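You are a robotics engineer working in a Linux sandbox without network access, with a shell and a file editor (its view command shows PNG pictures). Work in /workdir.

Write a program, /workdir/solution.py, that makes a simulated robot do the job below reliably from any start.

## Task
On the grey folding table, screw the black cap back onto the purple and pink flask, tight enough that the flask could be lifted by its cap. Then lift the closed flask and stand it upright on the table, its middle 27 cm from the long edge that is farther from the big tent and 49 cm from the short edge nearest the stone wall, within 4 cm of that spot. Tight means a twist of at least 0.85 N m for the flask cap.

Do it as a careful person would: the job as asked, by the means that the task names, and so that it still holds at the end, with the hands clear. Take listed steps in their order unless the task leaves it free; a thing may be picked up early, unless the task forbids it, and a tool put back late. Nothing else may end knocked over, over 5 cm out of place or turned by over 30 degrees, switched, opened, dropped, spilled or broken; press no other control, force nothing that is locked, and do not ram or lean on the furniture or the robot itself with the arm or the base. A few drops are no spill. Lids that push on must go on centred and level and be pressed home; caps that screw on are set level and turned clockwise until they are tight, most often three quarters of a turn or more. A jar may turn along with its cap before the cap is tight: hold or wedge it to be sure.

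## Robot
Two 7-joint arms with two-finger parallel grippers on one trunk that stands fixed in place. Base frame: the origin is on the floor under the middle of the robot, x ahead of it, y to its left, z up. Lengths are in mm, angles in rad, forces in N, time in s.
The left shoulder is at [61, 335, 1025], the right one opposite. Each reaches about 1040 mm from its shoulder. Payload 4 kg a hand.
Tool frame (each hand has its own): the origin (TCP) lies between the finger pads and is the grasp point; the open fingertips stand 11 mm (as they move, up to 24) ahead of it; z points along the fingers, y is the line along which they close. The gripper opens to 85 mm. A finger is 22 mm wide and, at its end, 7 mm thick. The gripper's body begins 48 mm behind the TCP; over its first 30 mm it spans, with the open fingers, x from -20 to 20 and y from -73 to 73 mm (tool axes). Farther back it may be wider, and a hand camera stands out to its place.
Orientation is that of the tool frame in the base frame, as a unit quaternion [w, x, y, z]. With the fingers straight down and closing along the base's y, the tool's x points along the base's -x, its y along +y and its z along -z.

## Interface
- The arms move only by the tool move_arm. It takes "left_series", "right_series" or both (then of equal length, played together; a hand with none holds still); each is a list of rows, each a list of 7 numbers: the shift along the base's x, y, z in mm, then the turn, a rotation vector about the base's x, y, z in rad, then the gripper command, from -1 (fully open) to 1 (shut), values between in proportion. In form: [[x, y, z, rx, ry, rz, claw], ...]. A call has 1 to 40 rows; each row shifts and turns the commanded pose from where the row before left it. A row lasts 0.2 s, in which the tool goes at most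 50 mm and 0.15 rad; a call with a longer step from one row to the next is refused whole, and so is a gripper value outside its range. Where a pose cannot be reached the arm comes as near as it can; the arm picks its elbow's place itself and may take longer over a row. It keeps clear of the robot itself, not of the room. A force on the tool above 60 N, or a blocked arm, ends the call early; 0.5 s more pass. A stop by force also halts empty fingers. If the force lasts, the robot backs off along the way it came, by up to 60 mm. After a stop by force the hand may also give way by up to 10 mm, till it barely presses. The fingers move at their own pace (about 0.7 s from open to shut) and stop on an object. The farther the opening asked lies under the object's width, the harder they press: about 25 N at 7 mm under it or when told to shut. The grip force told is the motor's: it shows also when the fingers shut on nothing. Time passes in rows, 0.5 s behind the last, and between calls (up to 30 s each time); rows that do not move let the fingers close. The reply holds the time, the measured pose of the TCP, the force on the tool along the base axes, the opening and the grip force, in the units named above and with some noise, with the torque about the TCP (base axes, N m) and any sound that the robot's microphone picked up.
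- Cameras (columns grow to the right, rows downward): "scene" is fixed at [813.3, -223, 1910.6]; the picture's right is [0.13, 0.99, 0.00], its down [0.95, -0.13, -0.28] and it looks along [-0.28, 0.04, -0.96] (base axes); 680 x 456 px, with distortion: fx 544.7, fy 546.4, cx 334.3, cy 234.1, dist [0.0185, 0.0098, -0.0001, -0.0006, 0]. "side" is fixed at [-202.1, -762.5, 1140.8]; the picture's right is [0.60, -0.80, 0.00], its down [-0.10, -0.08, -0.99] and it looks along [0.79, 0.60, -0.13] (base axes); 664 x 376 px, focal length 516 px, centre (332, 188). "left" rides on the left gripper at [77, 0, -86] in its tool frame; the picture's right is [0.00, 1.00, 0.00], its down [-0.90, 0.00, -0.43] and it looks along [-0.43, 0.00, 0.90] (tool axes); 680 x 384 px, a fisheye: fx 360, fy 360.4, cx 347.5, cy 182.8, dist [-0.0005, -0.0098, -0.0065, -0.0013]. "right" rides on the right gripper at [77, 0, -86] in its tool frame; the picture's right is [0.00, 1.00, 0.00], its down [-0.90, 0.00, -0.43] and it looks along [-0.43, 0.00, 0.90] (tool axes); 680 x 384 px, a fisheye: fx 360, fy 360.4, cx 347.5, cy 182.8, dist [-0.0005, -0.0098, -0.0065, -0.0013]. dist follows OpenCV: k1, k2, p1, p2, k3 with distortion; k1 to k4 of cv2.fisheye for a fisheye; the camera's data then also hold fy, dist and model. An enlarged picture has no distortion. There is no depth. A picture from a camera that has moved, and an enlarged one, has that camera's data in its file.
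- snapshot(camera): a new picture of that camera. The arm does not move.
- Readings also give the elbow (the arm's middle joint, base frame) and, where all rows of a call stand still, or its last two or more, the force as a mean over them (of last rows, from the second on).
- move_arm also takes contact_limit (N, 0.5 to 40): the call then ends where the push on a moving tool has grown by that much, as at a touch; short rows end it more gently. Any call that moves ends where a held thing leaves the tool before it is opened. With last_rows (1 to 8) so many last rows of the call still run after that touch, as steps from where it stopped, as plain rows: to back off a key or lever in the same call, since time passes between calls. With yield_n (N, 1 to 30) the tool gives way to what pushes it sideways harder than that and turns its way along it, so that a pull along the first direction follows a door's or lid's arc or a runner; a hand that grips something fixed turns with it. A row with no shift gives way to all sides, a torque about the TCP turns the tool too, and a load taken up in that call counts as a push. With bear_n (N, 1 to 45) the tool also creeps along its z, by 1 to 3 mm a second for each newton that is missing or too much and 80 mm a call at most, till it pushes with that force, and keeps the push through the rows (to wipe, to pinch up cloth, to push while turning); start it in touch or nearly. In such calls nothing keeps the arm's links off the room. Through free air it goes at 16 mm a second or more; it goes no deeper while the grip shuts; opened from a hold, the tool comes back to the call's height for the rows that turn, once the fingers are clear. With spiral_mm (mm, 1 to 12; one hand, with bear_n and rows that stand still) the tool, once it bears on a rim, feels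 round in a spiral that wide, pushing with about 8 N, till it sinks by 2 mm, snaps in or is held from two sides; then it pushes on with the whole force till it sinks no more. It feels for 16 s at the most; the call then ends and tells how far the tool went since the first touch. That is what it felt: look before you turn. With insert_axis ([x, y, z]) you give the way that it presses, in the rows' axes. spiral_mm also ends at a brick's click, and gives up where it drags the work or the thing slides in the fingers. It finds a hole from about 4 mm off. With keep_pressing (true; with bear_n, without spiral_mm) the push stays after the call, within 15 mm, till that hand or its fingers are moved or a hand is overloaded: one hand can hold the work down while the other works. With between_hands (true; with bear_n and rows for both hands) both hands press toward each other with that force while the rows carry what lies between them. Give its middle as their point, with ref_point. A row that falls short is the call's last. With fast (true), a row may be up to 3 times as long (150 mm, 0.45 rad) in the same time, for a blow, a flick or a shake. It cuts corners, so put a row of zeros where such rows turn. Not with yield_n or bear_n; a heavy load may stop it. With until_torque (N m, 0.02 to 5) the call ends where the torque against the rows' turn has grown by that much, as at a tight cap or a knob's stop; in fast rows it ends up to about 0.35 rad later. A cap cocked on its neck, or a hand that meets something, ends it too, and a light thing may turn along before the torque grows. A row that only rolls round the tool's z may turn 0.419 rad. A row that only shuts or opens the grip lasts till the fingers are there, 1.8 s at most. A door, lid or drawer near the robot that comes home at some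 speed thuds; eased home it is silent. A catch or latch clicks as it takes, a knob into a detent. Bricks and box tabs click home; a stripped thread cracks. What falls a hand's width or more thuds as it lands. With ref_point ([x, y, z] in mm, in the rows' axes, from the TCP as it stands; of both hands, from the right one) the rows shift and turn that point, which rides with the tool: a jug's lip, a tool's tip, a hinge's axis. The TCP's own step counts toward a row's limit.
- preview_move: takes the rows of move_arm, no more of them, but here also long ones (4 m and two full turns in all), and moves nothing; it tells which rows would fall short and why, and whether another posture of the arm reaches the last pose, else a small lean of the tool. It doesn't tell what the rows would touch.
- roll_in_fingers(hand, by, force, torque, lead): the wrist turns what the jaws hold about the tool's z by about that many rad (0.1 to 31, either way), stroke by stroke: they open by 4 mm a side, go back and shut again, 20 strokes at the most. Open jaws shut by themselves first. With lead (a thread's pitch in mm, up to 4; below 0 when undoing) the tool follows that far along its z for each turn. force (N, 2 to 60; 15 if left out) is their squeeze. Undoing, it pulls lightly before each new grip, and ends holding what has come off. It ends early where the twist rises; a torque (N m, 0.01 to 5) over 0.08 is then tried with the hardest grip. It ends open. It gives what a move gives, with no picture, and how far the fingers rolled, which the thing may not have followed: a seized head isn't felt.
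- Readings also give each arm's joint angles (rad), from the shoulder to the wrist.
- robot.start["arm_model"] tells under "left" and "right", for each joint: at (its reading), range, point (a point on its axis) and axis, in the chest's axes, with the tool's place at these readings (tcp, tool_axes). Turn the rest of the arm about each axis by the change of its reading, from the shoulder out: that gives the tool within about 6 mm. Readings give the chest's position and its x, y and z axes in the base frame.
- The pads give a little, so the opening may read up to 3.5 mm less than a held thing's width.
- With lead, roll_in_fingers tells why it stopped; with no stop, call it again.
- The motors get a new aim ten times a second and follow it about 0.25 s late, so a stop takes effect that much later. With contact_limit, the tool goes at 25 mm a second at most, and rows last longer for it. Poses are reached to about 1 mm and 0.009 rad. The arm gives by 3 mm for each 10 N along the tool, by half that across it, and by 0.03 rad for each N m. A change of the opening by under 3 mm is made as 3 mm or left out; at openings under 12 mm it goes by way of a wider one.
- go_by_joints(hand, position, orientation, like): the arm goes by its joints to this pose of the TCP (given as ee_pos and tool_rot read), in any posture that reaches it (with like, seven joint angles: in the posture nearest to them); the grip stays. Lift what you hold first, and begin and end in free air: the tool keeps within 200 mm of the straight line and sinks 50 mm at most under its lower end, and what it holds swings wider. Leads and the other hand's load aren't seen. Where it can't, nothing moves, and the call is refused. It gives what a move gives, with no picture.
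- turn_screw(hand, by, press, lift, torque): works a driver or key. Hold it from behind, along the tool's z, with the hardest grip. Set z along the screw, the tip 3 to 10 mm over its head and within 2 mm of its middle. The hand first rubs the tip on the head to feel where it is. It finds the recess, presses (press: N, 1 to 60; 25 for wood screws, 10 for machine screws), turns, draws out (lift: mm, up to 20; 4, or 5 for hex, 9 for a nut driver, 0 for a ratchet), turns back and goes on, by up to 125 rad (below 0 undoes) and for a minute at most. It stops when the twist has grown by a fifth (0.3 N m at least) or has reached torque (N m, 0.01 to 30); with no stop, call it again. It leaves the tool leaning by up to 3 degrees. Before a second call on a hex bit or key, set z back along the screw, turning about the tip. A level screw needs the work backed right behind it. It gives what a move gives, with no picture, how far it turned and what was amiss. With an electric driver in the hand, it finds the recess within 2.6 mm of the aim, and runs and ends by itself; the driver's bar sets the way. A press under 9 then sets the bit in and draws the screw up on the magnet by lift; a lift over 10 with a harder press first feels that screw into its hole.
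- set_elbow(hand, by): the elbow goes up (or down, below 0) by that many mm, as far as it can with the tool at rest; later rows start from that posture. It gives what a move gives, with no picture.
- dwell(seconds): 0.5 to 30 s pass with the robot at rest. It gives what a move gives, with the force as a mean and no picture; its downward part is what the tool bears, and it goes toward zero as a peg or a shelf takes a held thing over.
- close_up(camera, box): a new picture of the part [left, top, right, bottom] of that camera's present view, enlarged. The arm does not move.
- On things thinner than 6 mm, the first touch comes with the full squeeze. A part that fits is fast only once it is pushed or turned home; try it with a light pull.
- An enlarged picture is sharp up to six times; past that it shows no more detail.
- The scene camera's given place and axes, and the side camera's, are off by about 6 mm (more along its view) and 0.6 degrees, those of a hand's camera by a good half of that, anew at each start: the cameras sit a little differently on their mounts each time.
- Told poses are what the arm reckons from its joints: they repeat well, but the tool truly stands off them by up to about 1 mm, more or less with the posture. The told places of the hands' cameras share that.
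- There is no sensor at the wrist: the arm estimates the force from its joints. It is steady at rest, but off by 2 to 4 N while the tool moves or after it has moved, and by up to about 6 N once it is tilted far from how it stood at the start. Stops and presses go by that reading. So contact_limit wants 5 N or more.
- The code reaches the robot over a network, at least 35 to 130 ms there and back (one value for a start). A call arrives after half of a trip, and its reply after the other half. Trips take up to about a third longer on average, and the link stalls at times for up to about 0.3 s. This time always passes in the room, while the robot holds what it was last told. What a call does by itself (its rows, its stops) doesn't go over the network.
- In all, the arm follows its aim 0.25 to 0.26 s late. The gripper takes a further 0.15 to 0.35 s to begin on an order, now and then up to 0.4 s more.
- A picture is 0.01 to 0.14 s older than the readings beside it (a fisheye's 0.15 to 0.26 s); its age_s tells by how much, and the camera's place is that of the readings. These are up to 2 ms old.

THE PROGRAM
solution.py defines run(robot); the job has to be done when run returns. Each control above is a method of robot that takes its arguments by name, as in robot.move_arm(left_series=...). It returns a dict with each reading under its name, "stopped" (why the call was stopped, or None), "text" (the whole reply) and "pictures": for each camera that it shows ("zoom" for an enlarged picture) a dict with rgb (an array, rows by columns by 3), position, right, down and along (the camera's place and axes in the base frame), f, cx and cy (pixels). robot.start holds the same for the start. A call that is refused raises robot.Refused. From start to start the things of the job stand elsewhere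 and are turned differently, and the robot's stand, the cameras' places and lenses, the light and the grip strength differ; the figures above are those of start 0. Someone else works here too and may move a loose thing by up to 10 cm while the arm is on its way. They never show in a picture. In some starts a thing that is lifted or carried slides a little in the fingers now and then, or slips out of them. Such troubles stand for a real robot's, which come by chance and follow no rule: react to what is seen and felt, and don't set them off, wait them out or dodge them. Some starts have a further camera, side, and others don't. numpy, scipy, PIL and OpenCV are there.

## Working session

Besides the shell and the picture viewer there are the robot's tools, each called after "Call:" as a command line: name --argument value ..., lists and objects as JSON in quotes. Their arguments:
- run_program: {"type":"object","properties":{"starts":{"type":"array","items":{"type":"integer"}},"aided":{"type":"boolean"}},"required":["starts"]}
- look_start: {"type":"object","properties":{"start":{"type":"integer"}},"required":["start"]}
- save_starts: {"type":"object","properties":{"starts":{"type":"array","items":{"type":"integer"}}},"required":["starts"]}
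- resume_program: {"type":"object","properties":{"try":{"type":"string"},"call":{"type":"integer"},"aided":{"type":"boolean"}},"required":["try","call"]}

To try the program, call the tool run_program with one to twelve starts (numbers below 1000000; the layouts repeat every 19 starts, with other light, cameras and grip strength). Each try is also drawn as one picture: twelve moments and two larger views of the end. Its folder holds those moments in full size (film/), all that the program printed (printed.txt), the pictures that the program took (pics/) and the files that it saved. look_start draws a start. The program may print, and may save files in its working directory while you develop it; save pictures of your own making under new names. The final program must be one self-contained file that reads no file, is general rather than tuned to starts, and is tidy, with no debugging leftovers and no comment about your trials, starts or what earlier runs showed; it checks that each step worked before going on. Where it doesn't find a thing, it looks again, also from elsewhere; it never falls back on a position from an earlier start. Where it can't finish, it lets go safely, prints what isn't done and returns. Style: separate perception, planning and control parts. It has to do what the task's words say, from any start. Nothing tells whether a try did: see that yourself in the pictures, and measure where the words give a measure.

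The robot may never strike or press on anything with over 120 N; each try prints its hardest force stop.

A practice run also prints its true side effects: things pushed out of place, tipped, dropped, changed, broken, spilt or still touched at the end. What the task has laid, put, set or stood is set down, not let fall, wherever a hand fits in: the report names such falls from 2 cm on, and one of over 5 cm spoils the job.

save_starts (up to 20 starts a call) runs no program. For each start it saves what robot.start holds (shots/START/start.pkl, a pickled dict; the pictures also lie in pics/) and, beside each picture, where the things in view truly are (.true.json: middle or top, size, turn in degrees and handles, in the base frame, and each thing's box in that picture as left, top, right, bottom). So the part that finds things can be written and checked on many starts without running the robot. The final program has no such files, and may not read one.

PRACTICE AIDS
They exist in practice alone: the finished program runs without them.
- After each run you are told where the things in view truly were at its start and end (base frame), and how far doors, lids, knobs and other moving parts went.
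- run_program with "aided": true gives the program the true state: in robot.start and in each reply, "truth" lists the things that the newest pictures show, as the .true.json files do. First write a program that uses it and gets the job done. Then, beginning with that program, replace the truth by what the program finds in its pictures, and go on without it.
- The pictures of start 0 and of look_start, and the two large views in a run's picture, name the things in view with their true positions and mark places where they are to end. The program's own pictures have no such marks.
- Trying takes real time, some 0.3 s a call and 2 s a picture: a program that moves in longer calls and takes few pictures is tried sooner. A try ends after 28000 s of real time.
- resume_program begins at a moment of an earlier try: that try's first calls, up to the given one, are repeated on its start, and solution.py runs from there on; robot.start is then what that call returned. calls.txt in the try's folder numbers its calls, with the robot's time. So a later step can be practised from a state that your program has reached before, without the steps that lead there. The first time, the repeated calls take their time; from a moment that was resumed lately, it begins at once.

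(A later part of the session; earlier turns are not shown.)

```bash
                g = lambda k: s.st[hand + '_' + k]
                R = Rotation.from_quat(np.roll(g('tool_rot'), -1)).as_matrix()
                if name in ('snapshot', 'close_up'):
                    p = list(r['pictures'].values())[0]; f = f'v{s.n:03d}_{hand}'
                    cv2.imwrite(f + '.png', p['rgb'][:, :, ::-1])
                    meta = {k: (v.tolist() if hasattr(v, 'tolist') else v) for k, v in p.items() if k != 'rgb'}
                    meta.update(tcp=g('ee_pos'), rot=R.tolist(), opening=g('opening'), hand=hand, truth=r.get('truth', []))
                    _json.dump(meta, open(f + '.json', 'w')); _log(f'#{s.n} {name}', hand, kw.get('box', ''), tr)
                else:
                    _log(f"#{s.n} t={s.st['clock']} {name} {hand[0]}", np.r_[g('ee_pos'), np.arctan2(R[0, 1], -R[1, 1]), np.arctan2(R[2, 0], -R[2, 2])], 'F', g('force'), 'Mz', g('moment')[2], 'op', g('opening'), 'q7', g('joint angles')[6], opts or '', tr or '', *extra)
            elif extra: _log(f'#{s.n} {name}', *extra) if any('heard' in e for e in extra) else None
            return r
        return call
_run = run
_print = print
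def print(*a, **k):
    if not k: _log('PRINT', *a)
    _print(*a, **k)
def run(robot):
    spy = _Spy(robot)
    try: _run(spy)
    except Exception: print(_tb.format_exc()[-700:])
    print('clock', spy.st['clock'])
E
cat > build.sh <<'E'
#!/bin/bash
cd /workdir/dev
if [ "$1" = final ]; then cat src/*.py | grep -v DEBUG > ../solution.py; else cat src/*.py debug_tail.py $2 > ../solution.py; fi
python -m py_compile ../solution.py && wc -l ../solution.py; rm -rf ../__pycache__
E
chmod +x build.sh; ./build.sh dev
cat > t7.py <<'E'
from lib import *
from cam import truth
import time
for i in range(19):
    th=json.load(open(glob.glob(f'/workdir/shots/{i}/pics/000_left.true.json')[0]))['things']
    from cam import truth
    t=truth(i); tab=[x for x in th if 'table' in x['name']][0]; c=np.array(tab.get('top',tab.get('centre')))
    T=Table(np.array([c[0]-400,c[1]+688,720.]),0); F=np.r_[t['drinking flask']['centre'][:2],720.]
    sc=Scene(T,F,resting_cap([c[0]-146.5,c[1]-1],np.pi)); t0=time.time()
    a=next(cap_transfers(sc,'left',LOOKOUTS['left'][0],130),None)
    b=next(cap_transfers(sc,'right',LOOKOUTS['right'][0],130),None)
    print(i,F[:2],sc.cap.middle[:2],'L',a and (a[0].take[3:],a[0].put[:2]),'R',b and b[0].take[3:],end=' ')
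    if not a: print('park',next(flask_transfers(sc,parking_spots(sc),LOOKOUTS['right'][0],160),[None])[0],end=' ')
    sc.cap=resting_cap([680,300],np.pi+.3)
    f=next(flask_transfers(sc,[WORK_SPOT],LOOKOUTS['right'][0],160),None); print(cap_is_handy(sc.cap),f and (f[0].take[3],f[0].put[3]),round(time.time()-t0,2))
print([in_reach(h,[p]) for h in LOOKOUTS for p in LOOKOUTS[h]])
E
python t7.py
```

```text
1339 ../solution.py
0 [ 733. -288.] [730.5   0. ] L (array([-0.16,  0.5 ]), array([674.73, 300.3 ])) R [0.16 0.5 ] True (np.float64(0.8999999999999999), np.float64(0.8999999999999999)) 0.01
1 [600. -26.] [780.5   0. ] L None R None park Transfer(hand='right', take=array([600.  , -26.  , 818.  ,   0.9 ,   1.47]), put=array([ 680.  , -280.  ,  818.  ,    0.9 ,    1.47]), lift=25) True (np.float64(0.8999999999999999), np.float64(0.8999999999999999)) 0.1
2 [ 732. -251.] [730.5   0. ] L (array([-0.16,  0.5 ]), array([674.73, 300.3 ])) R [0.16 0.5 ] True (np.float64(0.8999999999999999), np.float64(0.8999999999999999)) 0.01
3 [ 603. -163.] [730.5 -50. ] L (array([-0.22,  0.5 ]), array([674.73, 300.3 ])) R [-0.2  0.5] True (np.float64(0.8999999999999999), np.float64(0.8999999999999999)) 0.01
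4 [558. -87.] [730.5 -50. ] L (array([-0.22,  0.25]), array([677.28, 300.15])) R None True (np.float64(1.0499999999999998), np.float64(0.8999999999999999)) 0.09
5 [734. -88.] [730.5  50. ] L (array([-0.1,  0.5]), array([674.73, 300.3 ])) R [0.22 0.5 ] True (np.float64(0.8999999999999999), np.float64(0.8999999999999999)) 0.01
6 [545. -42.] [730.5  50. ] L (array([-0.1,  0.5]), array([674.73, 300.3 ])) R [0.12 0.5 ] True (np.float64(1.0499999999999998), np.float64(0.8999999999999999)) 0.01
7 [572.  29.] [730.5  50. ] L (array([-0.1 ,  0.25]), array([677.28, 300.15])) R None True (np.float64(1.0499999999999998), np.float64(0.8999999999999999)) 0.07
8 [ 598. -114.] [730.5   0. ] L (array([-0.16,  0.5 ]), array([674.73, 300.3 ])) R [-0.14  0.5 ] True (np.float64(0.8999999999999999), np.float64(0.8999999999999999)) 0.01
9 [636. -73.] [730.5  50. ] L (array([-0.1,  0.5]), array([674.73, 300.3 ])) R [-0.18  0.5 ] True (np.float64(0.8999999999999999), np.float64(0.8999999999999999)) 0.02
10 [ 667. -239.] [730.5 -50. ] L (array([-0.22,  0.5 ]), array([674.73, 300.3 ])) R [0.1 0.5] True (np.float64(0.8999999999999999), np.float64(0.8999999999999999)) 0.01
11 [845. -59.] [730.5   0. ] L (array([-0.16,  0.5 ]), array([674.73, 300.3 ])) R [0.16 0.5 ] True (np.float64(0.8999999999999999), np.float64(0.8999999999999999)) 0.01
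12 [ 751. -203.] [780.5   0. ] L (array([-0.14,  0.5 ]), array([674.73, 300.3 ])) R [0.14 0.5 ] True (np.float64(0.8999999999999999), np.float64(0.8999999999999999)) 0.01
13 [ 597. -151.] [730.5  50. ] L (array([-0.1,  0.5]), array([674.73, 300.3 ])) R [0.22 0.5 ] True (np.float64(0.8999999999999999), np.float64(0.8999999999999999)) 0.01
14 [881. -87.] [780.5 -50. ] L (array([-0.19,  0.5 ]), array([674.73, 300.3 ])) R [0.08 0.5 ] True (np.float64(0.8999999999999999), np.float64(0.8999999999999999)) 0.01
15 [ 678. -155.] [730.5   0. ] L (array([-0.16,  0.5 ]), array([674.73, 300.3 ])) R [0.16 0.5 ] True (np.float64(0.8999999999999999), np.float64(0.8999999999999999)) 0.01
16 [ 743. -144.] [730.5   0. ] L (array([-0.16,  0.5 ]), array([674.73, 300.3 ])) R [0.16 0.5 ] True (np.float64(0.8999999999999999), np.float64(0.8999999999999999)) 0.01
17 [613. -75.] [780.5   0. ] L (array([-0.34,  0.5 ]), array([674.73, 300.3 ])) R [-0.36  0.5 ] True (np.float64(0.8999999999999999), np.float64(0.8999999999999999)) 0.03
18 [ 636. -115.] [730.5   0. ] L (array([-0.26,  0.5 ]), array([674.73, 300.3 ])) R [-0.24  0.5 ] True (np.float64(0.8999999999999999), np.float64(0.8999999999999999)) 0.02
[True, True, True, True, True, True, True, True, True, True]
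```

Call:
run_program --starts '[19,20,25,26]' --aided true

```text
start 19: the program ran to its end; ended at 540 s after 346 calls; force stops 0; side effects: flask/cap tipped; picture: runs/012_start19/film.png
truly, at the start (base frame, mm): drinking flask middle [733.0, -288.0, 828.0], turned 122.0 degrees; grey folding table top [877.0, 1.0, 720.0], turned 180.0 degrees
truly, at the end (base frame, mm): drinking flask middle [652.0, 105.0, 828.0], turned 130.0 degrees; grey folding table top [877.0, 1.0, 720.0], turned 180.0 degrees; flask cap middle [728.0, 297.0, 735.0], turned -3.0 degrees
Setback: the left hand was stopped: stopped in row 8 (left hand): the held thing left the tool; the commanded pose is now the measured one.
Setback: the left hand was stopped: stopped in row 5 (left hand): the held thing left the tool; the commanded pose is now the measured one.
Setback: the cap is no longer within reach.
Setback: the cap is no longer within reach.
Setback: the cap is no longer within reach.
Setback: the cap is no longer within reach.
Setback: the cap is no longer within reach.
Setback: the cap is no longer within reach.
Not done: the cap isn't screwed tight and the flask isn't on its spot.
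clock 539.8

start 20: the program ran to its end; ended at 339 s after 250 calls; force stops 0; side effects: none; picture: runs/012_start20/film.png
truly, at the start (base frame, mm): drinking flask middle [600.0, -26.0, 828.0], turned -139.0 degrees; grey folding table top [927.0, 1.0, 720.0], turned 180.0 degrees
truly, at the end (base frame, mm): drinking flask middle [802.0, 201.0, 828.0], turned -31.0 degrees; grey folding table top [927.0, 1.0, 720.0], turned 180.0 degrees; flask cap middle [793.0, 205.0, 947.0], turned 154.0 degrees
Done: the cap is tight and the flask stands on its spot.
clock 338.9

start 25: the program ran to its end; ended at 433 s after 310 calls; force stops 0; side effects: none; picture: runs/012_start25/film.png
truly, at the start (base frame, mm): drinking flask middle [545.0, -42.0, 828.0], turned -26.0 degrees; grey folding table top [877.0, 51.0, 720.0], turned 180.0 degrees
truly, at the end (base frame, mm): drinking flask middle [749.0, 258.0, 828.0], turned 149.0 degrees; grey folding table top [877.0, 51.0, 720.0], turned 180.0 degrees; flask cap middle [743.0, 251.0, 947.0], turned -131.0 degrees
Done: the cap is tight and the flask stands on its spot.
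clock 432.6

start 26: the program ran to its end; ended at 179 s after 110 calls; force stops 0; side effects: none; picture: runs/012_start26/film.png
truly, at the start (base frame, mm): drinking flask middle [572.0, 29.0, 828.0], turned -20.0 degrees; grey folding table top [877.0, 51.0, 720.0], turned 180.0 degrees
truly, at the end (base frame, mm): drinking flask middle [748.0, 253.0, 828.0], turned -27.0 degrees; grey folding table top [877.0, 51.0, 720.0], turned 180.0 degrees; flask cap middle [755.0, 259.0, 947.0], turned 41.0 degrees
Done: the cap is tight and the flask stands on its spot.
clock 179.2
```

```bash
cd /workdir/runs; grep -v "^#[0-9]* \(preview .*reach\|snapshot\)" 012_start19/log.txt | cut -c1-260 | head -120
```

```text
#1 t=11.7 go_by_joints r [ 559.4 -380.2 1120.3    0.5    1. ] F [-0.7, 0.4, -2.6] Mz -0.06 op 85.1 q7 -1.335  [([733.0, -288.0, 828.0], 122.0, 0)]
#2 t=23.0 go_by_joints l [ 600.3   120.   1099.5    -0.      0.85] F [-0.3, 0.8, 0.0] Mz -0.13 op 85.1 q7 -1.124  [([733.0, -288.0, 828.0], 122.0, 0), ([721.0, 0.0, 747.0], 180.0, 0)]
#5 close_up right [149, 64, 537, 383] [([733.0, -288.0, 828.0], 122.0, 0), ([721.0, 0.0, 747.0], 180.0, 0)]
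   > mount right [ 1.15 -3.5  -2.06  0.  ]
#7 close_up left [155, 66, 540, 383] [([733.0, -288.0, 828.0], 122.0, 0), ([721.0, 0.0, 747.0], 180.0, 0)]
   > mount left [ 0.03  3.43 -1.71  0.  ]
   > survey Table(corner=array([476., 692., 720.]), yaw=3.3306690738754696e-16) (595.9580861961185, 859.5628123531537) [ 729.68 -287.69  720.  ] [1.   0.92 0.97]
#10 close_up left [381, 170, 486, 275] [([733.0, -288.0, 828.0], 122.0, 0), ([721.0, 0.0, 747.0], 180.0, 0)]
#11 close_up right [164, 115, 246, 197] [([733.0, -288.0, 828.0], 122.0, 0), ([721.0, 0.0, 747.0], 180.0, 0)]
   > search [728.   0. 735.] [2.22] Cap(middle=array([729.02,   0.62, 730.5 ]), yaw=-3.0756843790531256, tilt=0.0, roll=0.0) [65.97 22.08  7.63 30.49 16.51 27.56] 0.71
#14 t=30.4 move_arm l [ 661.4     5.4  1040.5    -0.06    0.5 ] F [-2.0, -0.6, -0.4] Mz 0.06 op 85.1 q7 -0.62  [([733.0, -288.0, 828.0], 122.0, 0), ([721.0, 0.0, 747.0], 180.0, 0)]
#17 t=33.8 move_arm l [661.2    3.8  860.3   -0.06   0.5 ] F [-0.1, 0.3, 1.1] Mz -0.09 op 85.1 q7 -0.763  [([733.0, -288.0, 828.0], 122.0, 0), ([721.0, 0.0, 747.0], 180.0, 0)]
#19 close_up left [236, 30, 456, 250] [([733.0, -288.0, 828.0], 122.0, 0), ([721.0, 0.0, 747.0], 180.0, 0)]
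   > cap Cap(middle=array([729.94,  -0.41, 730.5 ]), yaw=-3.1433821214937048, tilt=0.0, roll=0.0) [30.44 -3.6  -2.82  6.95  7.   18.48] 0.67
#21 t=37.9 move_arm l [694.7    5.9  803.    -0.16   0.5 ] F [-0.5, 0.1, 0.1] Mz -0.07 op 85.1 q7 -0.637  [([733.0, -288.0, 828.0], 122.0, 0), ([721.0, 0.0, 747.0], 180.0, 0)]
#23 close_up left [202, 36, 494, 328] [([733.0, -288.0, 828.0], 122.0, 0), ([721.0, 0.0, 747.0], 180.0, 0)]
   > cap Cap(middle=array([729.57,  -0.47, 730.5 ]), yaw=-3.1424978604942284, tilt=0.0, roll=0.0) [35.32 -2.53 -1.82  5.36  5.49 16.24] 0.72
#24 t=42.0 move_arm l [716.5    1.4  761.5   -0.16   0.5 ] F [-1.3, -0.9, 0.0] Mz 0.03 op 85.1 q7 -0.63  [([733.0, -288.0, 828.0], 122.0, 0), ([721.0, 0.0, 747.0], 180.0, 0)]
#25 t=43.8 move_arm l [723.7    0.3  745.6   -0.16   0.5 ] F [-1.9, -0.5, 0.6] Mz 0.1 op 85.1 q7 -0.627 {'contact_limit': 10} [([733.0, -288.0, 828.0], 122.0, 0), ([721.0, 0.0, 747.0], 180.0, 0)]
#26 t=46.0 move_arm l [724.6    0.1  745.9   -0.17   0.5 ] F [-0.6, -0.9, -0.3] Mz 0.02 op 50.2 q7 -0.618  [([733.0, -288.0, 828.0], 122.0, 0), ([721.0, -1.0, 747.0], -180.0, 0)]
#27 t=49.6 move_arm l [673.8  301.1  766.5   -0.06   0.5 ] F [-0.1, -1.6, -0.1] Mz 0.06 op 50.2 q7 -0.368  [([733.0, -288.0, 828.0], 122.0, 0), ([670.0, 300.0, 768.0], -173.0, 0)]
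#28 t=52.1 move_arm l [674.2  300.6  746.1   -0.06   0.5 ] F [-0.8, -0.2, -0.5] Mz -0.04 op 50.2 q7 -0.37 {'contact_limit': 6} [([733.0, -288.0, 828.0], 122.0, 0), ([671.0, 299.0, 747.0], -174.0, 0)] stopped in row 9 (left hand): the force on the tool changed 
#29 t=53.6 move_arm l [674.2  300.6  746.1   -0.06   0.5 ] F [-0.4, -0.2, -1.0] Mz -0.04 op 85.1 q7 -0.37  [([733.0, -288.0, 828.0], 122.0, 0), ([671.0, 299.0, 747.0], -174.0, 0)]
#30 t=56.6 move_arm l [ 589.4  319.5 1079.7   -0.     0.7] F [0.0, -1.0, -0.6] Mz 0.06 op 85.1 q7 -0.147  [([733.0, -288.0, 828.0], 122.0, 0), ([671.0, 299.0, 747.0], -174.0, 0)]
   > survey Table(corner=array([476., 692., 720.]), yaw=3.3306690738754696e-16) (595.9580861961185, 859.5628123531537) [ 729.62 -287.6   720.  ] [1.   0.92 0.99]
#34 close_up left [304, 152, 419, 268] [([733.0, -288.0, 828.0], 122.0, 0), ([671.0, 299.0, 747.0], -174.0, 0)]
#35 close_up right [71, 92, 134, 154] [([733.0, -288.0, 828.0], 122.0, 0), ([671.0, 299.0, 747.0], -174.0, 0)]
   > search [676. 300. 735.] [2.55] Cap(middle=array([679.52, 302.46, 730.5 ]), yaw=-2.9768012636457457, tilt=0.0, roll=0.0) [83.6   2.72  4.96 20.59 15.1  22.11] 0.67
#37 t=63.5 move_arm r [ 630.4  -412.2   833.7     0.9     1.47] F [-0.4, 1.4, -1.0] Mz -0.26 op 85.1 q7 -0.382  [([733.0, -288.0, 828.0], 122.0, 0), ([671.0, 299.0, 747.0], -174.0, 0)]
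   > flask [ 731.55 -288.88  720.  ] [1.   0.98 0.98]
#43 t=66.7 move_arm r [ 685.6  -347.2   825.5     0.9     1.47] F [-0.1, -0.3, -1.8] Mz -0.09 op 85.1 q7 -0.361  [([733.0, -288.0, 828.0], 122.0, 0), ([671.0, 299.0, 747.0], -174.0, 0)]
   > flask [ 729.7  -291.91  720.  ] [1.   0.95 0.77]
#46 t=69.9 move_arm r [ 730.3  -292.    817.7     0.9     1.47] F [-0.9, 0.6, -1.6] Mz -0.08 op 85.1 q7 -0.337  [([733.0, -288.0, 828.0], 122.0, 0), ([671.0, 299.0, 747.0], -174.0, 0)]
#47 t=72.0 move_arm r [ 729.8  -292.1   817.6     0.9     1.47] F [-1.1, 0.6, -1.5] Mz -0.16 op 73.9 q7 -0.337  [([733.0, -288.0, 829.0], 122.0, 0), ([671.0, 299.0, 747.0], -174.0, 0)]
#48 t=73.5 move_arm r [ 729.5  -292.3   842.8     0.9     1.47] F [-0.3, 1.6, -9.2] Mz -0.34 op 73.9 q7 -0.372  [([733.0, -288.0, 854.0], 122.0, 1), ([671.0, 299.0, 747.0], -174.0, 0)]
#49 t=78.5 move_arm r [649.3   99.9  843.     0.9    1.47] F [-0.6, -0.6, -6.0] Mz -0.24 op 73.3 q7 0.531  [([651.0, 104.0, 853.0], 127.0, 0), ([671.0, 299.0, 747.0], -174.0, 0)]
#50 t=81.3 move_arm r [649.5  100.4  818.8    0.9    1.47] F [-0.8, 1.2, -3.7] Mz -0.45 op 73.3 q7 0.532 {'contact_limit': 6} [([652.0, 104.0, 829.0], 127.0, 0), ([671.0, 299.0, 747.0], -174.0, 0)] stopped in row 10 (right hand): the force on the tool changed 
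#51 t=82.9 move_arm r [649.6   99.9  818.9    0.9    1.47] F [-0.1, 0.6, -1.2] Mz -0.26 op 85.1 q7 0.532  [([652.0, 104.0, 828.0], 127.0, 0), ([671.0, 299.0, 747.0], -174.0, 0)]
   > flask [650.46 101.26 720.  ] [0.99 0.94 0.27]
#54 t=84.9 move_arm r [650.4  101.2  818.2    0.9    1.47] F [-0.2, 0.6, -1.1] Mz -0.23 op 85.1 q7 0.531  [([652.0, 104.0, 828.0], 127.0, 0), ([671.0, 299.0, 747.0], -174.0, 0)]
#55 t=87.0 move_arm r [650.1  101.2  818.3    0.9    1.47] F [1.0, 1.9, -2.1] Mz -0.17 op 73.3 q7 0.527  [([652.0, 104.0, 828.0], 127.0, 0), ([671.0, 299.0, 747.0], -174.0, 0)]
#56 t=92.5 move_arm l [649.8 100.7 974.7   2.2  -0. ] F [-0.6, -0.5, 0.2] Mz -0.02 op 85.1 q7 -2.522  [([652.0, 104.0, 828.0], 127.0, 0), ([671.0, 299.0, 747.0], -174.0, 0)]
#58 close_up left [213, 84, 486, 357] [([652.0, 104.0, 828.0], 127.0, 0), ([671.0, 299.0, 747.0], -174.0, 0)]
   > mouth [651.25 104.52 937.  ] (18.532284669036844, 71, 72)
#59 t=99.2 move_arm l [680.1  302.4  872.8    0.17   0.  ] F [-1.0, -0.8, 0.0] Mz 0.08 op 85.1 q7 -0.316  [([652.0, 104.0, 828.0], 127.0, 0), ([671.0, 299.0, 747.0], -174.0, 0)]
#61 close_up left [236, 27, 460, 251] [([652.0, 104.0, 828.0], 127.0, 0), ([671.0, 299.0, 747.0], -174.0, 0)]
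   > cap Cap(middle=array([680.18, 300.28, 730.5 ]), yaw=-3.041888244367576, tilt=0.0, roll=0.0) [32.1  -0.94 -0.7  13.96 11.64 23.72] 0.69
#62 t=103.3 move_arm l [680.  300.3 807.8   0.1  -0. ] F [0.5, -0.2, 0.3] Mz -0.06 op 85.1 q7 -0.281  [([652.0, 104.0, 828.0], 127.0, 0), ([671.0, 299.0, 747.0], -174.0, 0)]
#64 close_up left [198, 29, 498, 328] [([652.0, 104.0, 828.0], 127.0, 0), ([671.0, 299.0, 747.0], -174.0, 0)]
   > cap Cap(middle=array([680.08, 300.12, 730.5 ]), yaw=-3.032138525895857, tilt=0.0, roll=0.0) [32.68  6.52  6.12 12.93 13.89 18.84] 0.71
#65 t=106.9 move_arm l [680.1 300.7 761.3   0.1  -0. ] F [-1.1, 0.1, 0.3] Mz 0.02 op 85.1 q7 -0.288  [([652.0, 104.0, 828.0], 127.0, 0), ([671.0, 299.0, 747.0], -174.0, 0)]
#66 t=108.7 move_arm l [680.3 299.6 743.    0.1  -0. ] F [0.6, -1.3, 0.7] Mz -0.11 op 85.1 q7 -0.291 {'contact_limit': 10} [([652.0, 104.0, 828.0], 127.0, 0), ([671.0, 299.0, 747.0], -174.0, 0)]
#67 t=111.0 move_arm l [680.1  300.   743.4    0.1    0.01] F [-0.4, 0.2, -0.7] Mz -0.14 op 49.5 q7 -0.29  [([652.0, 104.0, 828.0], 127.0, 0), ([671.0, 299.0, 747.0], -174.0, 0)]
#69 close_up left [213, 106, 483, 376] [([652.0, 104.0, 828.0], 127.0, 0), ([671.0, 299.0, 747.0], -174.0, 0)]
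   > held 0 -0.30000000000004867 0.25680655
#70 t=114.3 move_arm l [680.1  299.7  890.     0.85   0.  ] F [-0.1, -0.1, -0.4] Mz 0.09 op 0.0 q7 -0.922  [([652.0, 104.0, 828.0], 127.0, 0), ([585.0, 277.0, 740.0], -92.0, 90)] stopped in row 8 (left hand): the held thing left the tool; the commanded pose is
PRINT Setback: the left hand was stopped: stopped in row 8 (left hand): the held thing left the tool; the commanded pose is now the measured one.
#71 t=116.3 move_arm l [680.4  299.5  890.     0.85   0.01] F [0.2, -1.4, 0.7] Mz 0.04 op 85.1 q7 -0.923  [([652.0, 104.0, 828.0], 127.0, 0), ([585.0, 277.0, 740.0], -92.0, 90)]
#72 t=120.1 move_arm l [ 589.9   319.4  1080.3     0.01    0.7 ] F [-0.3, -0.7, 0.0] Mz 0.0 op 85.1 q7 -0.133  [([652.0, 104.0, 828.0], 127.0, 0), ([585.0, 277.0, 740.0], -92.0, 90)]
#73 t=121.7 move_arm r [650.   101.2  818.3    0.9    1.47] F [0.2, 1.5, -1.4] Mz -0.17 op 73.3 q7 0.527 {'contact_limit': 6} [([652.0, 104.0, 828.0], 127.0, 0), ([585.0, 277.0, 740.0], -92.0, 90)] stopped in row 5 (right hand): the force on the tool changed b
#74 t=123.1 move_arm r [650.   101.2  818.3    0.9    1.47] F [0.5, 1.5, -1.8] Mz -0.15 op 85.1 q7 0.527  [([652.0, 104.0, 828.0], 127.0, 0), ([585.0, 277.0, 740.0], -92.0, 90)]
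#75 t=125.5 move_arm r [582.2   15.2  829.7    0.9    1.47] F [-0.4, 1.4, -1.8] Mz -0.27 op 85.1 q7 0.614  [([652.0, 104.0, 828.0], 127.0, 0), ([585.0, 277.0, 740.0], -92.0, 90)]
#76 t=129.9 move_arm r [ 558.8 -380.7 1120.2    0.5    1. ] F [1.4, -1.5, -2.1] Mz 0.15 op 85.1 q7 0.012  [([652.0, 104.0, 828.0], 127.0, 0), ([585.0, 277.0, 740.0], -92.0, 90)]
   > survey Table(corner=array([476., 692., 720.]), yaw=3.3306690738754696e-16) (595.9580861961185, 859.5628123531537) [650.96 107.38 720.  ] [1.   0.89 0.93]
#80 close_up left [330, 215, 446, 332] [([652.0, 104.0, 828.0], 127.0, 0), ([585.0, 277.0, 740.0], -92.0, 90)]
#81 close_up right [54, 123, 119, 188] [([652.0, 104.0, 828.0], 127.0, 0), ([585.0, 277.0, 740.0], -92.0, 90)]
   > search [592. 268. 735.] [2.17] None [6.37 6.19 6.05 8.71 5.95 6.34] 0.27
#82 close_up left [295, 231, 412, 348] [([652.0, 104.0, 828.0], 127.0, 0), ([585.0, 277.0, 740.0], -92.0, 90)]
#83 close_up right [41, 123, 104, 186] [([652.0, 104.0, 828.0], 127.0, 0), ([585.0, 277.0, 740.0], -92.0, 90)]
   > search [572. 312. 735.] [2.47] None [ -1.32   4.75  72.35   2.26  -1.65 -10.76] 0.52
#84 t=139.3 move_arm r [ 600.9  -420.3  1100.5    -0.      0.81] F [-0.2, -2.4, -1.0] Mz 0.17 op 85.1 q7 -0.483  [([652.0, 104.0, 828.0], 127.0, 0), ([585.0, 277.0, 740.0], -92.0, 90)]
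#85 t=141.4 move_arm l [ 719.3  250.4 1099.6   -0.     1.1] F [-1.8, 0.7, -0.1] Mz -0.03 op 85.1 q7 -0.738  [([652.0, 104.0, 828.0], 127.0, 0), ([585.0, 277.0, 740.0], -92.0, 90)]
   > survey Table(corner=array([476., 692., 720.]), yaw=3.3306690738754696e-16) (595.9580861961185, 859.5628123531537) [651.02 106.26 720.  ] [1.   0.94 1.  ]
#89 t=145.2 move_arm r [ 560.1  -199.1  1120.3     0.7     0.99] F [0.2, -2.7, -3.2] Mz 0.36 op 85.1 q7 -0.18  [([652.0, 104.0, 828.0], 127.0, 0), ([585.0, 277.0, 740.0], -92.0, 90)]
#90 t=147.6 move_arm l [ 560.7   399.6  1100.4     0.3     0.61] F [-0.2, -1.0, 0.3] Mz -0.11 op 85.1 q7 -0.321  [([652.0, 104.0, 828.0], 127.0, 0), ([585.0, 277.0, 740.0], -92.0, 90)]
   > survey Table(corner=array([476., 692., 720.]), yaw=3.3306690738754696e-16) (595.9580861961185, 859.5628123531537) [651.24 107.21 720.  ] [1.   0.85 0.89]
#94 close_up left [383, 205, 492, 314] [([652.0, 104.0, 828.0], 127.0, 0), ([585.0, 277.0, 740.0], -92.0, 90)]
#95 close_up right [119, 121, 196, 198] [([652.0, 104.0, 828.0], 127.0, 0), ([585.0, 277.0, 740.0], -92.0, 90)]
   > search [580. 276. 735.] [2.11] Cap(middle=array([568.01, 286.82, 745.99]), yaw=-0.03362792709099002, tilt=1.57, roll=-1.0) [ 5.86  7.04 78.11 11.7   5.01  5.26] 0.55
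#98 t=155.0 move_arm l [ 596.1   287.5  1040.3    -0.04   -0.29] F [-0.3, -0.5, -0.5] Mz 0.09 op 85.1 q7 0.024  [([652.0, 104.0, 828.0], 127.0, 0), ([585.0, 277.0, 740.0], -92.0, 90)]
#101 t=158.2 move_arm l [608.4  284.9  880.9   -0.04  -0.3 ] F [0.4, 0.0, 1.0] Mz 0.05 op 85.1 q7 0.059  [([652.0, 104.0, 828.0], 127.0, 0), ([585.0, 277.0, 740.0], -92.0, 90)]
#103 close_up left [233, 25, 459, 251] [([652.0, 104.0, 828.0], 127.0, 0), ([585.0, 277.0, 740.0], -92.0, 90)]
   > cap Cap(middle=array([568.72, 285.57, 745.99]), yaw=-0.012659184450493443, tilt=1.57, roll=-1.0) [19.74 14.85 37.68 18.49 18.32 14.24] 0.59
#105 t=162.2 move_arm l [590.4  285.2  818.5   -0.01  -0.3 ] F [-1.9, 0.1, 0.5] Mz -0.05 op 85.1 q7 0.045  [([652.0, 104.0, 828.0], 127.0, 0), ([585.0, 277.0, 740.0], -92.0, 90)]
#107 close_up left [196, 28, 499, 330] [([652.0, 104.0, 828.0], 127.0, 0), ([585.0, 277.0, 740.0], -92.0, 90)]
   > cap Cap(middle=array([569.21, 285.6 , 745.99]), yaw=-0.0028438509434872646, tilt=1.57, roll=-1.0) [23.6  22.18 36.17 20.33 20.13 17.63] 0.56
#108 t=166.0 move_arm l [577.5  285.7  773.8   -0.01  -0.29] F [-0.2, -0.7, 0.5] Mz 0.11 op 85.1 q7 0.059  [([652.0, 104.0, 828.0], 127.0, 0), ([585.0, 277.0, 740.0], -92.0, 90)]
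#109 t=167.8 move_arm l [572.6  285.7  756.6   -0.02  -0.29] F [0.3, -0.6, 1.0] Mz 0.07 op 85.1 q7 0.068 {'contact_limit': 10} [([652.0, 104.0, 828.0], 127.0, 0), ([585.0, 277.0, 740.0], -92.0, 90)]
#110 t=170.1 move_arm l [572.6  285.7  756.7   -0.02  -0.29] F [0.3, -0.4, 1.0] Mz 0.07 op 49.5 q7 0.068  [([652.0, 104.0, 828.0], 127.0, 0), ([585.0, 277.0, 740.0], -91.0, 90)]
#111 t=174.2 move_arm l [669.6  301.   796.    -0.06   1.15] F [-1.3, -0.1, -0.1] Mz -0.06 op 49.5 q7 0.14  [([652.0, 104.0, 828.0], 127.0, 0), ([688.0, 292.0, 806.0], -60.0, 7)]
#112 t=178.1 move_arm l [670.4  300.5  739.4   -0.06   1.16] F [-0.2, -1.1, 1.9] Mz 0.05 op 49.5 q7 0.136 {'contact_limit': 6} [([652.0, 104.0, 828.0], 127.0, 0), ([688.0, 292.0, 749.0], -60.0, 6)] stopped in row 15 (left hand): the force on the tool changed b
#113 t=179.7 move_arm l [670.5  300.5  739.5   -0.06   1.15] F [0.2, 0.7, 1.1] Mz -0.22 op 85.1 q7 0.14  [([652.0, 104.0, 828.0], 127.0, 0), ([685.0, 292.0, 747.0], -62.0, 0)]
#114 t=182.8 move_arm l [ 588.9  320.9 1080.1    0.     0.7] F [-1.1, -0.5, -0.8] Mz -0.16 op 85.1 q7 0.038  [([652.0, 104.0, 828.0], 127.0, 0), ([685.0, 292.0, 747.0], -62.0, 0)]
#115 t=185.0 move_arm r [ 559.4 -380.6 1120.3    0.5    1. ] F [-0.8, 1.8, -1.2] Mz -0.43 op 85.1 q7 0.005  [([652.0, 104.0, 828.0], 127.0, 0), ([685.0, 292.0, 747.0], -62.0, 0)]
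   > survey Table(corner=array([476., 692., 720.]), yaw=3.3306690738754696e-16) (595.9580861961185, 859.5628123531537) [651.14 107.85 720.  ] [1.   0.88 0.93]
#119 close_up left [309, 149, 425, 264] [([652.0, 104.0, 828.0], 127.0, 0), ([685.0, 292.0, 747.0], -62.0, 0)]
#120 close_up right [74, 91, 137, 154] [([652.0, 104.0, 828.0], 127.0, 0), ([685.0, 292.0, 747.0], -62.0, 0)]
   > search [680. 296. 735.] [2.52] Cap(middle=array([678.63, 301.07, 730.5 ]), yaw=-1.081428969486767, tilt=0.0, roll=0.0) [29.09  0.53 -0.86  5.93  9.33 15.47] 0.66
#122 t=192.0 move_arm r [552.8  -16.9  833.2    0.9    1.47] F [-1.0, 0.6, -0.4] Mz -0.28 op 85.1 q7 0.696  [([652.0, 104.0, 828.0], 127.0, 0), ([685.0, 292.0, 747.0], -62.0, 0)]
   > flask [650.19 102.94 720.  ] [1.   0.98 0.99]
#128 t=195.2 move_arm r [603.6   45.   825.2    0.9    1.47] F [0.0, -0.7, -2.3] Mz 0.05 op 85.1 q7 0.623  [([652.0, 104.0, 828.0], 127.0, 0), ([685.0, 292.0, 747.0], -62.0, 0)]
   > flask [649.29 100.57 720.  ] [1.   0.95 0.73]
#131 t=198.6 move_arm r [649.   100.7  817.2    0.9    1.47] F [-1.2, 0.5, -0.9] Mz -0.28 op 85.1 q7 0.552  [([652.0, 104.0, 828.0], 127.0, 0), ([685.0, 292.0, 747.0], -62.0, 0)]
#132 t=200.4 move_arm r [649.1  100.5  817.7    0.9    1.48] F [-0.5, 0.2, -0.6] Mz -0.25 op 72.9 q7 0.552  [([652.0, 104.0, 829.0], 128.0, 0), ([685.0, 292.0, 747.0], -62.0, 0)]
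#133 t=205.7 move_arm l [649.3  99.9 974.4   2.2  -0. ] F [-0.4, -0.9, 1.0] Mz 0.07 op 85.1 q7 -2.353  [([652.0, 104.0, 829.0], 128.0, 0), ([685.0, 292.0, 747.0], -62.0, 0)]
#135 close_up left [211, 83, 485, 357] [([652.0, 104.0, 829.0], 128.0, 0), ([685.0, 292.0, 747.0], -62.0, 0)]
   > mouth [650.6 104.8 937. ] (18.491008383464866, 71, 72)
#136 t=210.3 move_arm l [678.6  301.1  873.     2.06  -0.  ] F [-0.2, 0.5, 0.0] Mz -0.08 op 85.1 q7 -1.822  [([652.0, 104.0, 829.0], 128.0, 0), ([685.0, 292.0, 747.0], -62.0, 0)]
#138 close_up left [236, 26, 460, 250] [([652.0, 104.0, 829.0], 128.0, 0), ([685.0, 292.0, 747.0], -62.0, 0)]
   > cap Cap(middle=array([679.37, 300.67, 730.5 ]), yaw=-1.0763941112287718, tilt=0.0, roll=0.0) [33.55  0.74  4.38 15.45 10.92 23.19] 0.7
#139 t=214.2 move_arm l [679.4  300.9  807.8    2.06  -0.  ] F [-0.7, -0.4, 0.2] Mz 0.05 op 85.1 q7 -1.792  [([652.0, 104.0, 829.0], 128.0, 0), ([685.0, 292.0, 747.0], -62.0, 0)]
#141 close_up left [197, 29, 496, 329] [([652.0, 104.0, 829.0], 128.0, 0), ([685.0, 292.0, 747.0], -62.0, 0)]
   > cap Cap(middle=array([679.54, 300.91, 730.5 ]), yaw=-1.0686290792958777, tilt=0.0, roll=0.0) [35.35  7.68  7.87 14.04 13.05 18.04] 0.71
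#142 t=218.6 move_arm l [679.3  300.7  761.     2.06  -0.  ] F [-1.2, 0.1, 0.6] Mz -0.07 op 85.1 q7 -1.777  [([652.0, 104.0, 829.0], 128.0, 0), ([685.0, 292.0, 747.0], -62.0, 0)]
#143 t=220.4 move_arm l [680.1  301.3  744.     2.06   0.01] F [-1.2, -0.5, 1.1] Mz -0.03 op 85.1 q7 -1.778 {'contact_limit': 10} [([652.0, 104.0, 829.0], 128.0, 0), ([685.0, 292.0, 747.0], -62.0, 0)]
#144 t=222.4 move_arm l [680.1  301.2  743.8    2.06   0.01] F [-1.2, -0.4, 1.1] Mz -0.04 op 49.5 q7 -1.777  [([652.0, 104.0, 829.0], 128.0, 0), ([685.0, 292.0, 747.0], -62.0, 0)]
#146 close_up left [213, 106, 482, 375] [([652.0, 104.0, 829.0], 128.0, 0), ([685.0, 292.0, 747.0], -62.0, 0)]
   > held 0 -0.4000000000000483 0.2818784
#147 t=225.4 move_arm l [679.7  301.4  888.8    2.11   0.  ] F [-0.1, -0.1, 0.1] Mz -0.02 op 0.0 q7 -1.885  [([652.0, 104.0, 829.0], 128.0, 0), ([756.0, 253.0, 738.0], -101.0, 113)] stopped in row 5 (left hand): the held thing left the tool; the commanded pose
PRINT Setback: the left hand was stopped: stopped in row 5 (left hand): the held thing left the tool; the commanded pose is now the measured one.
```

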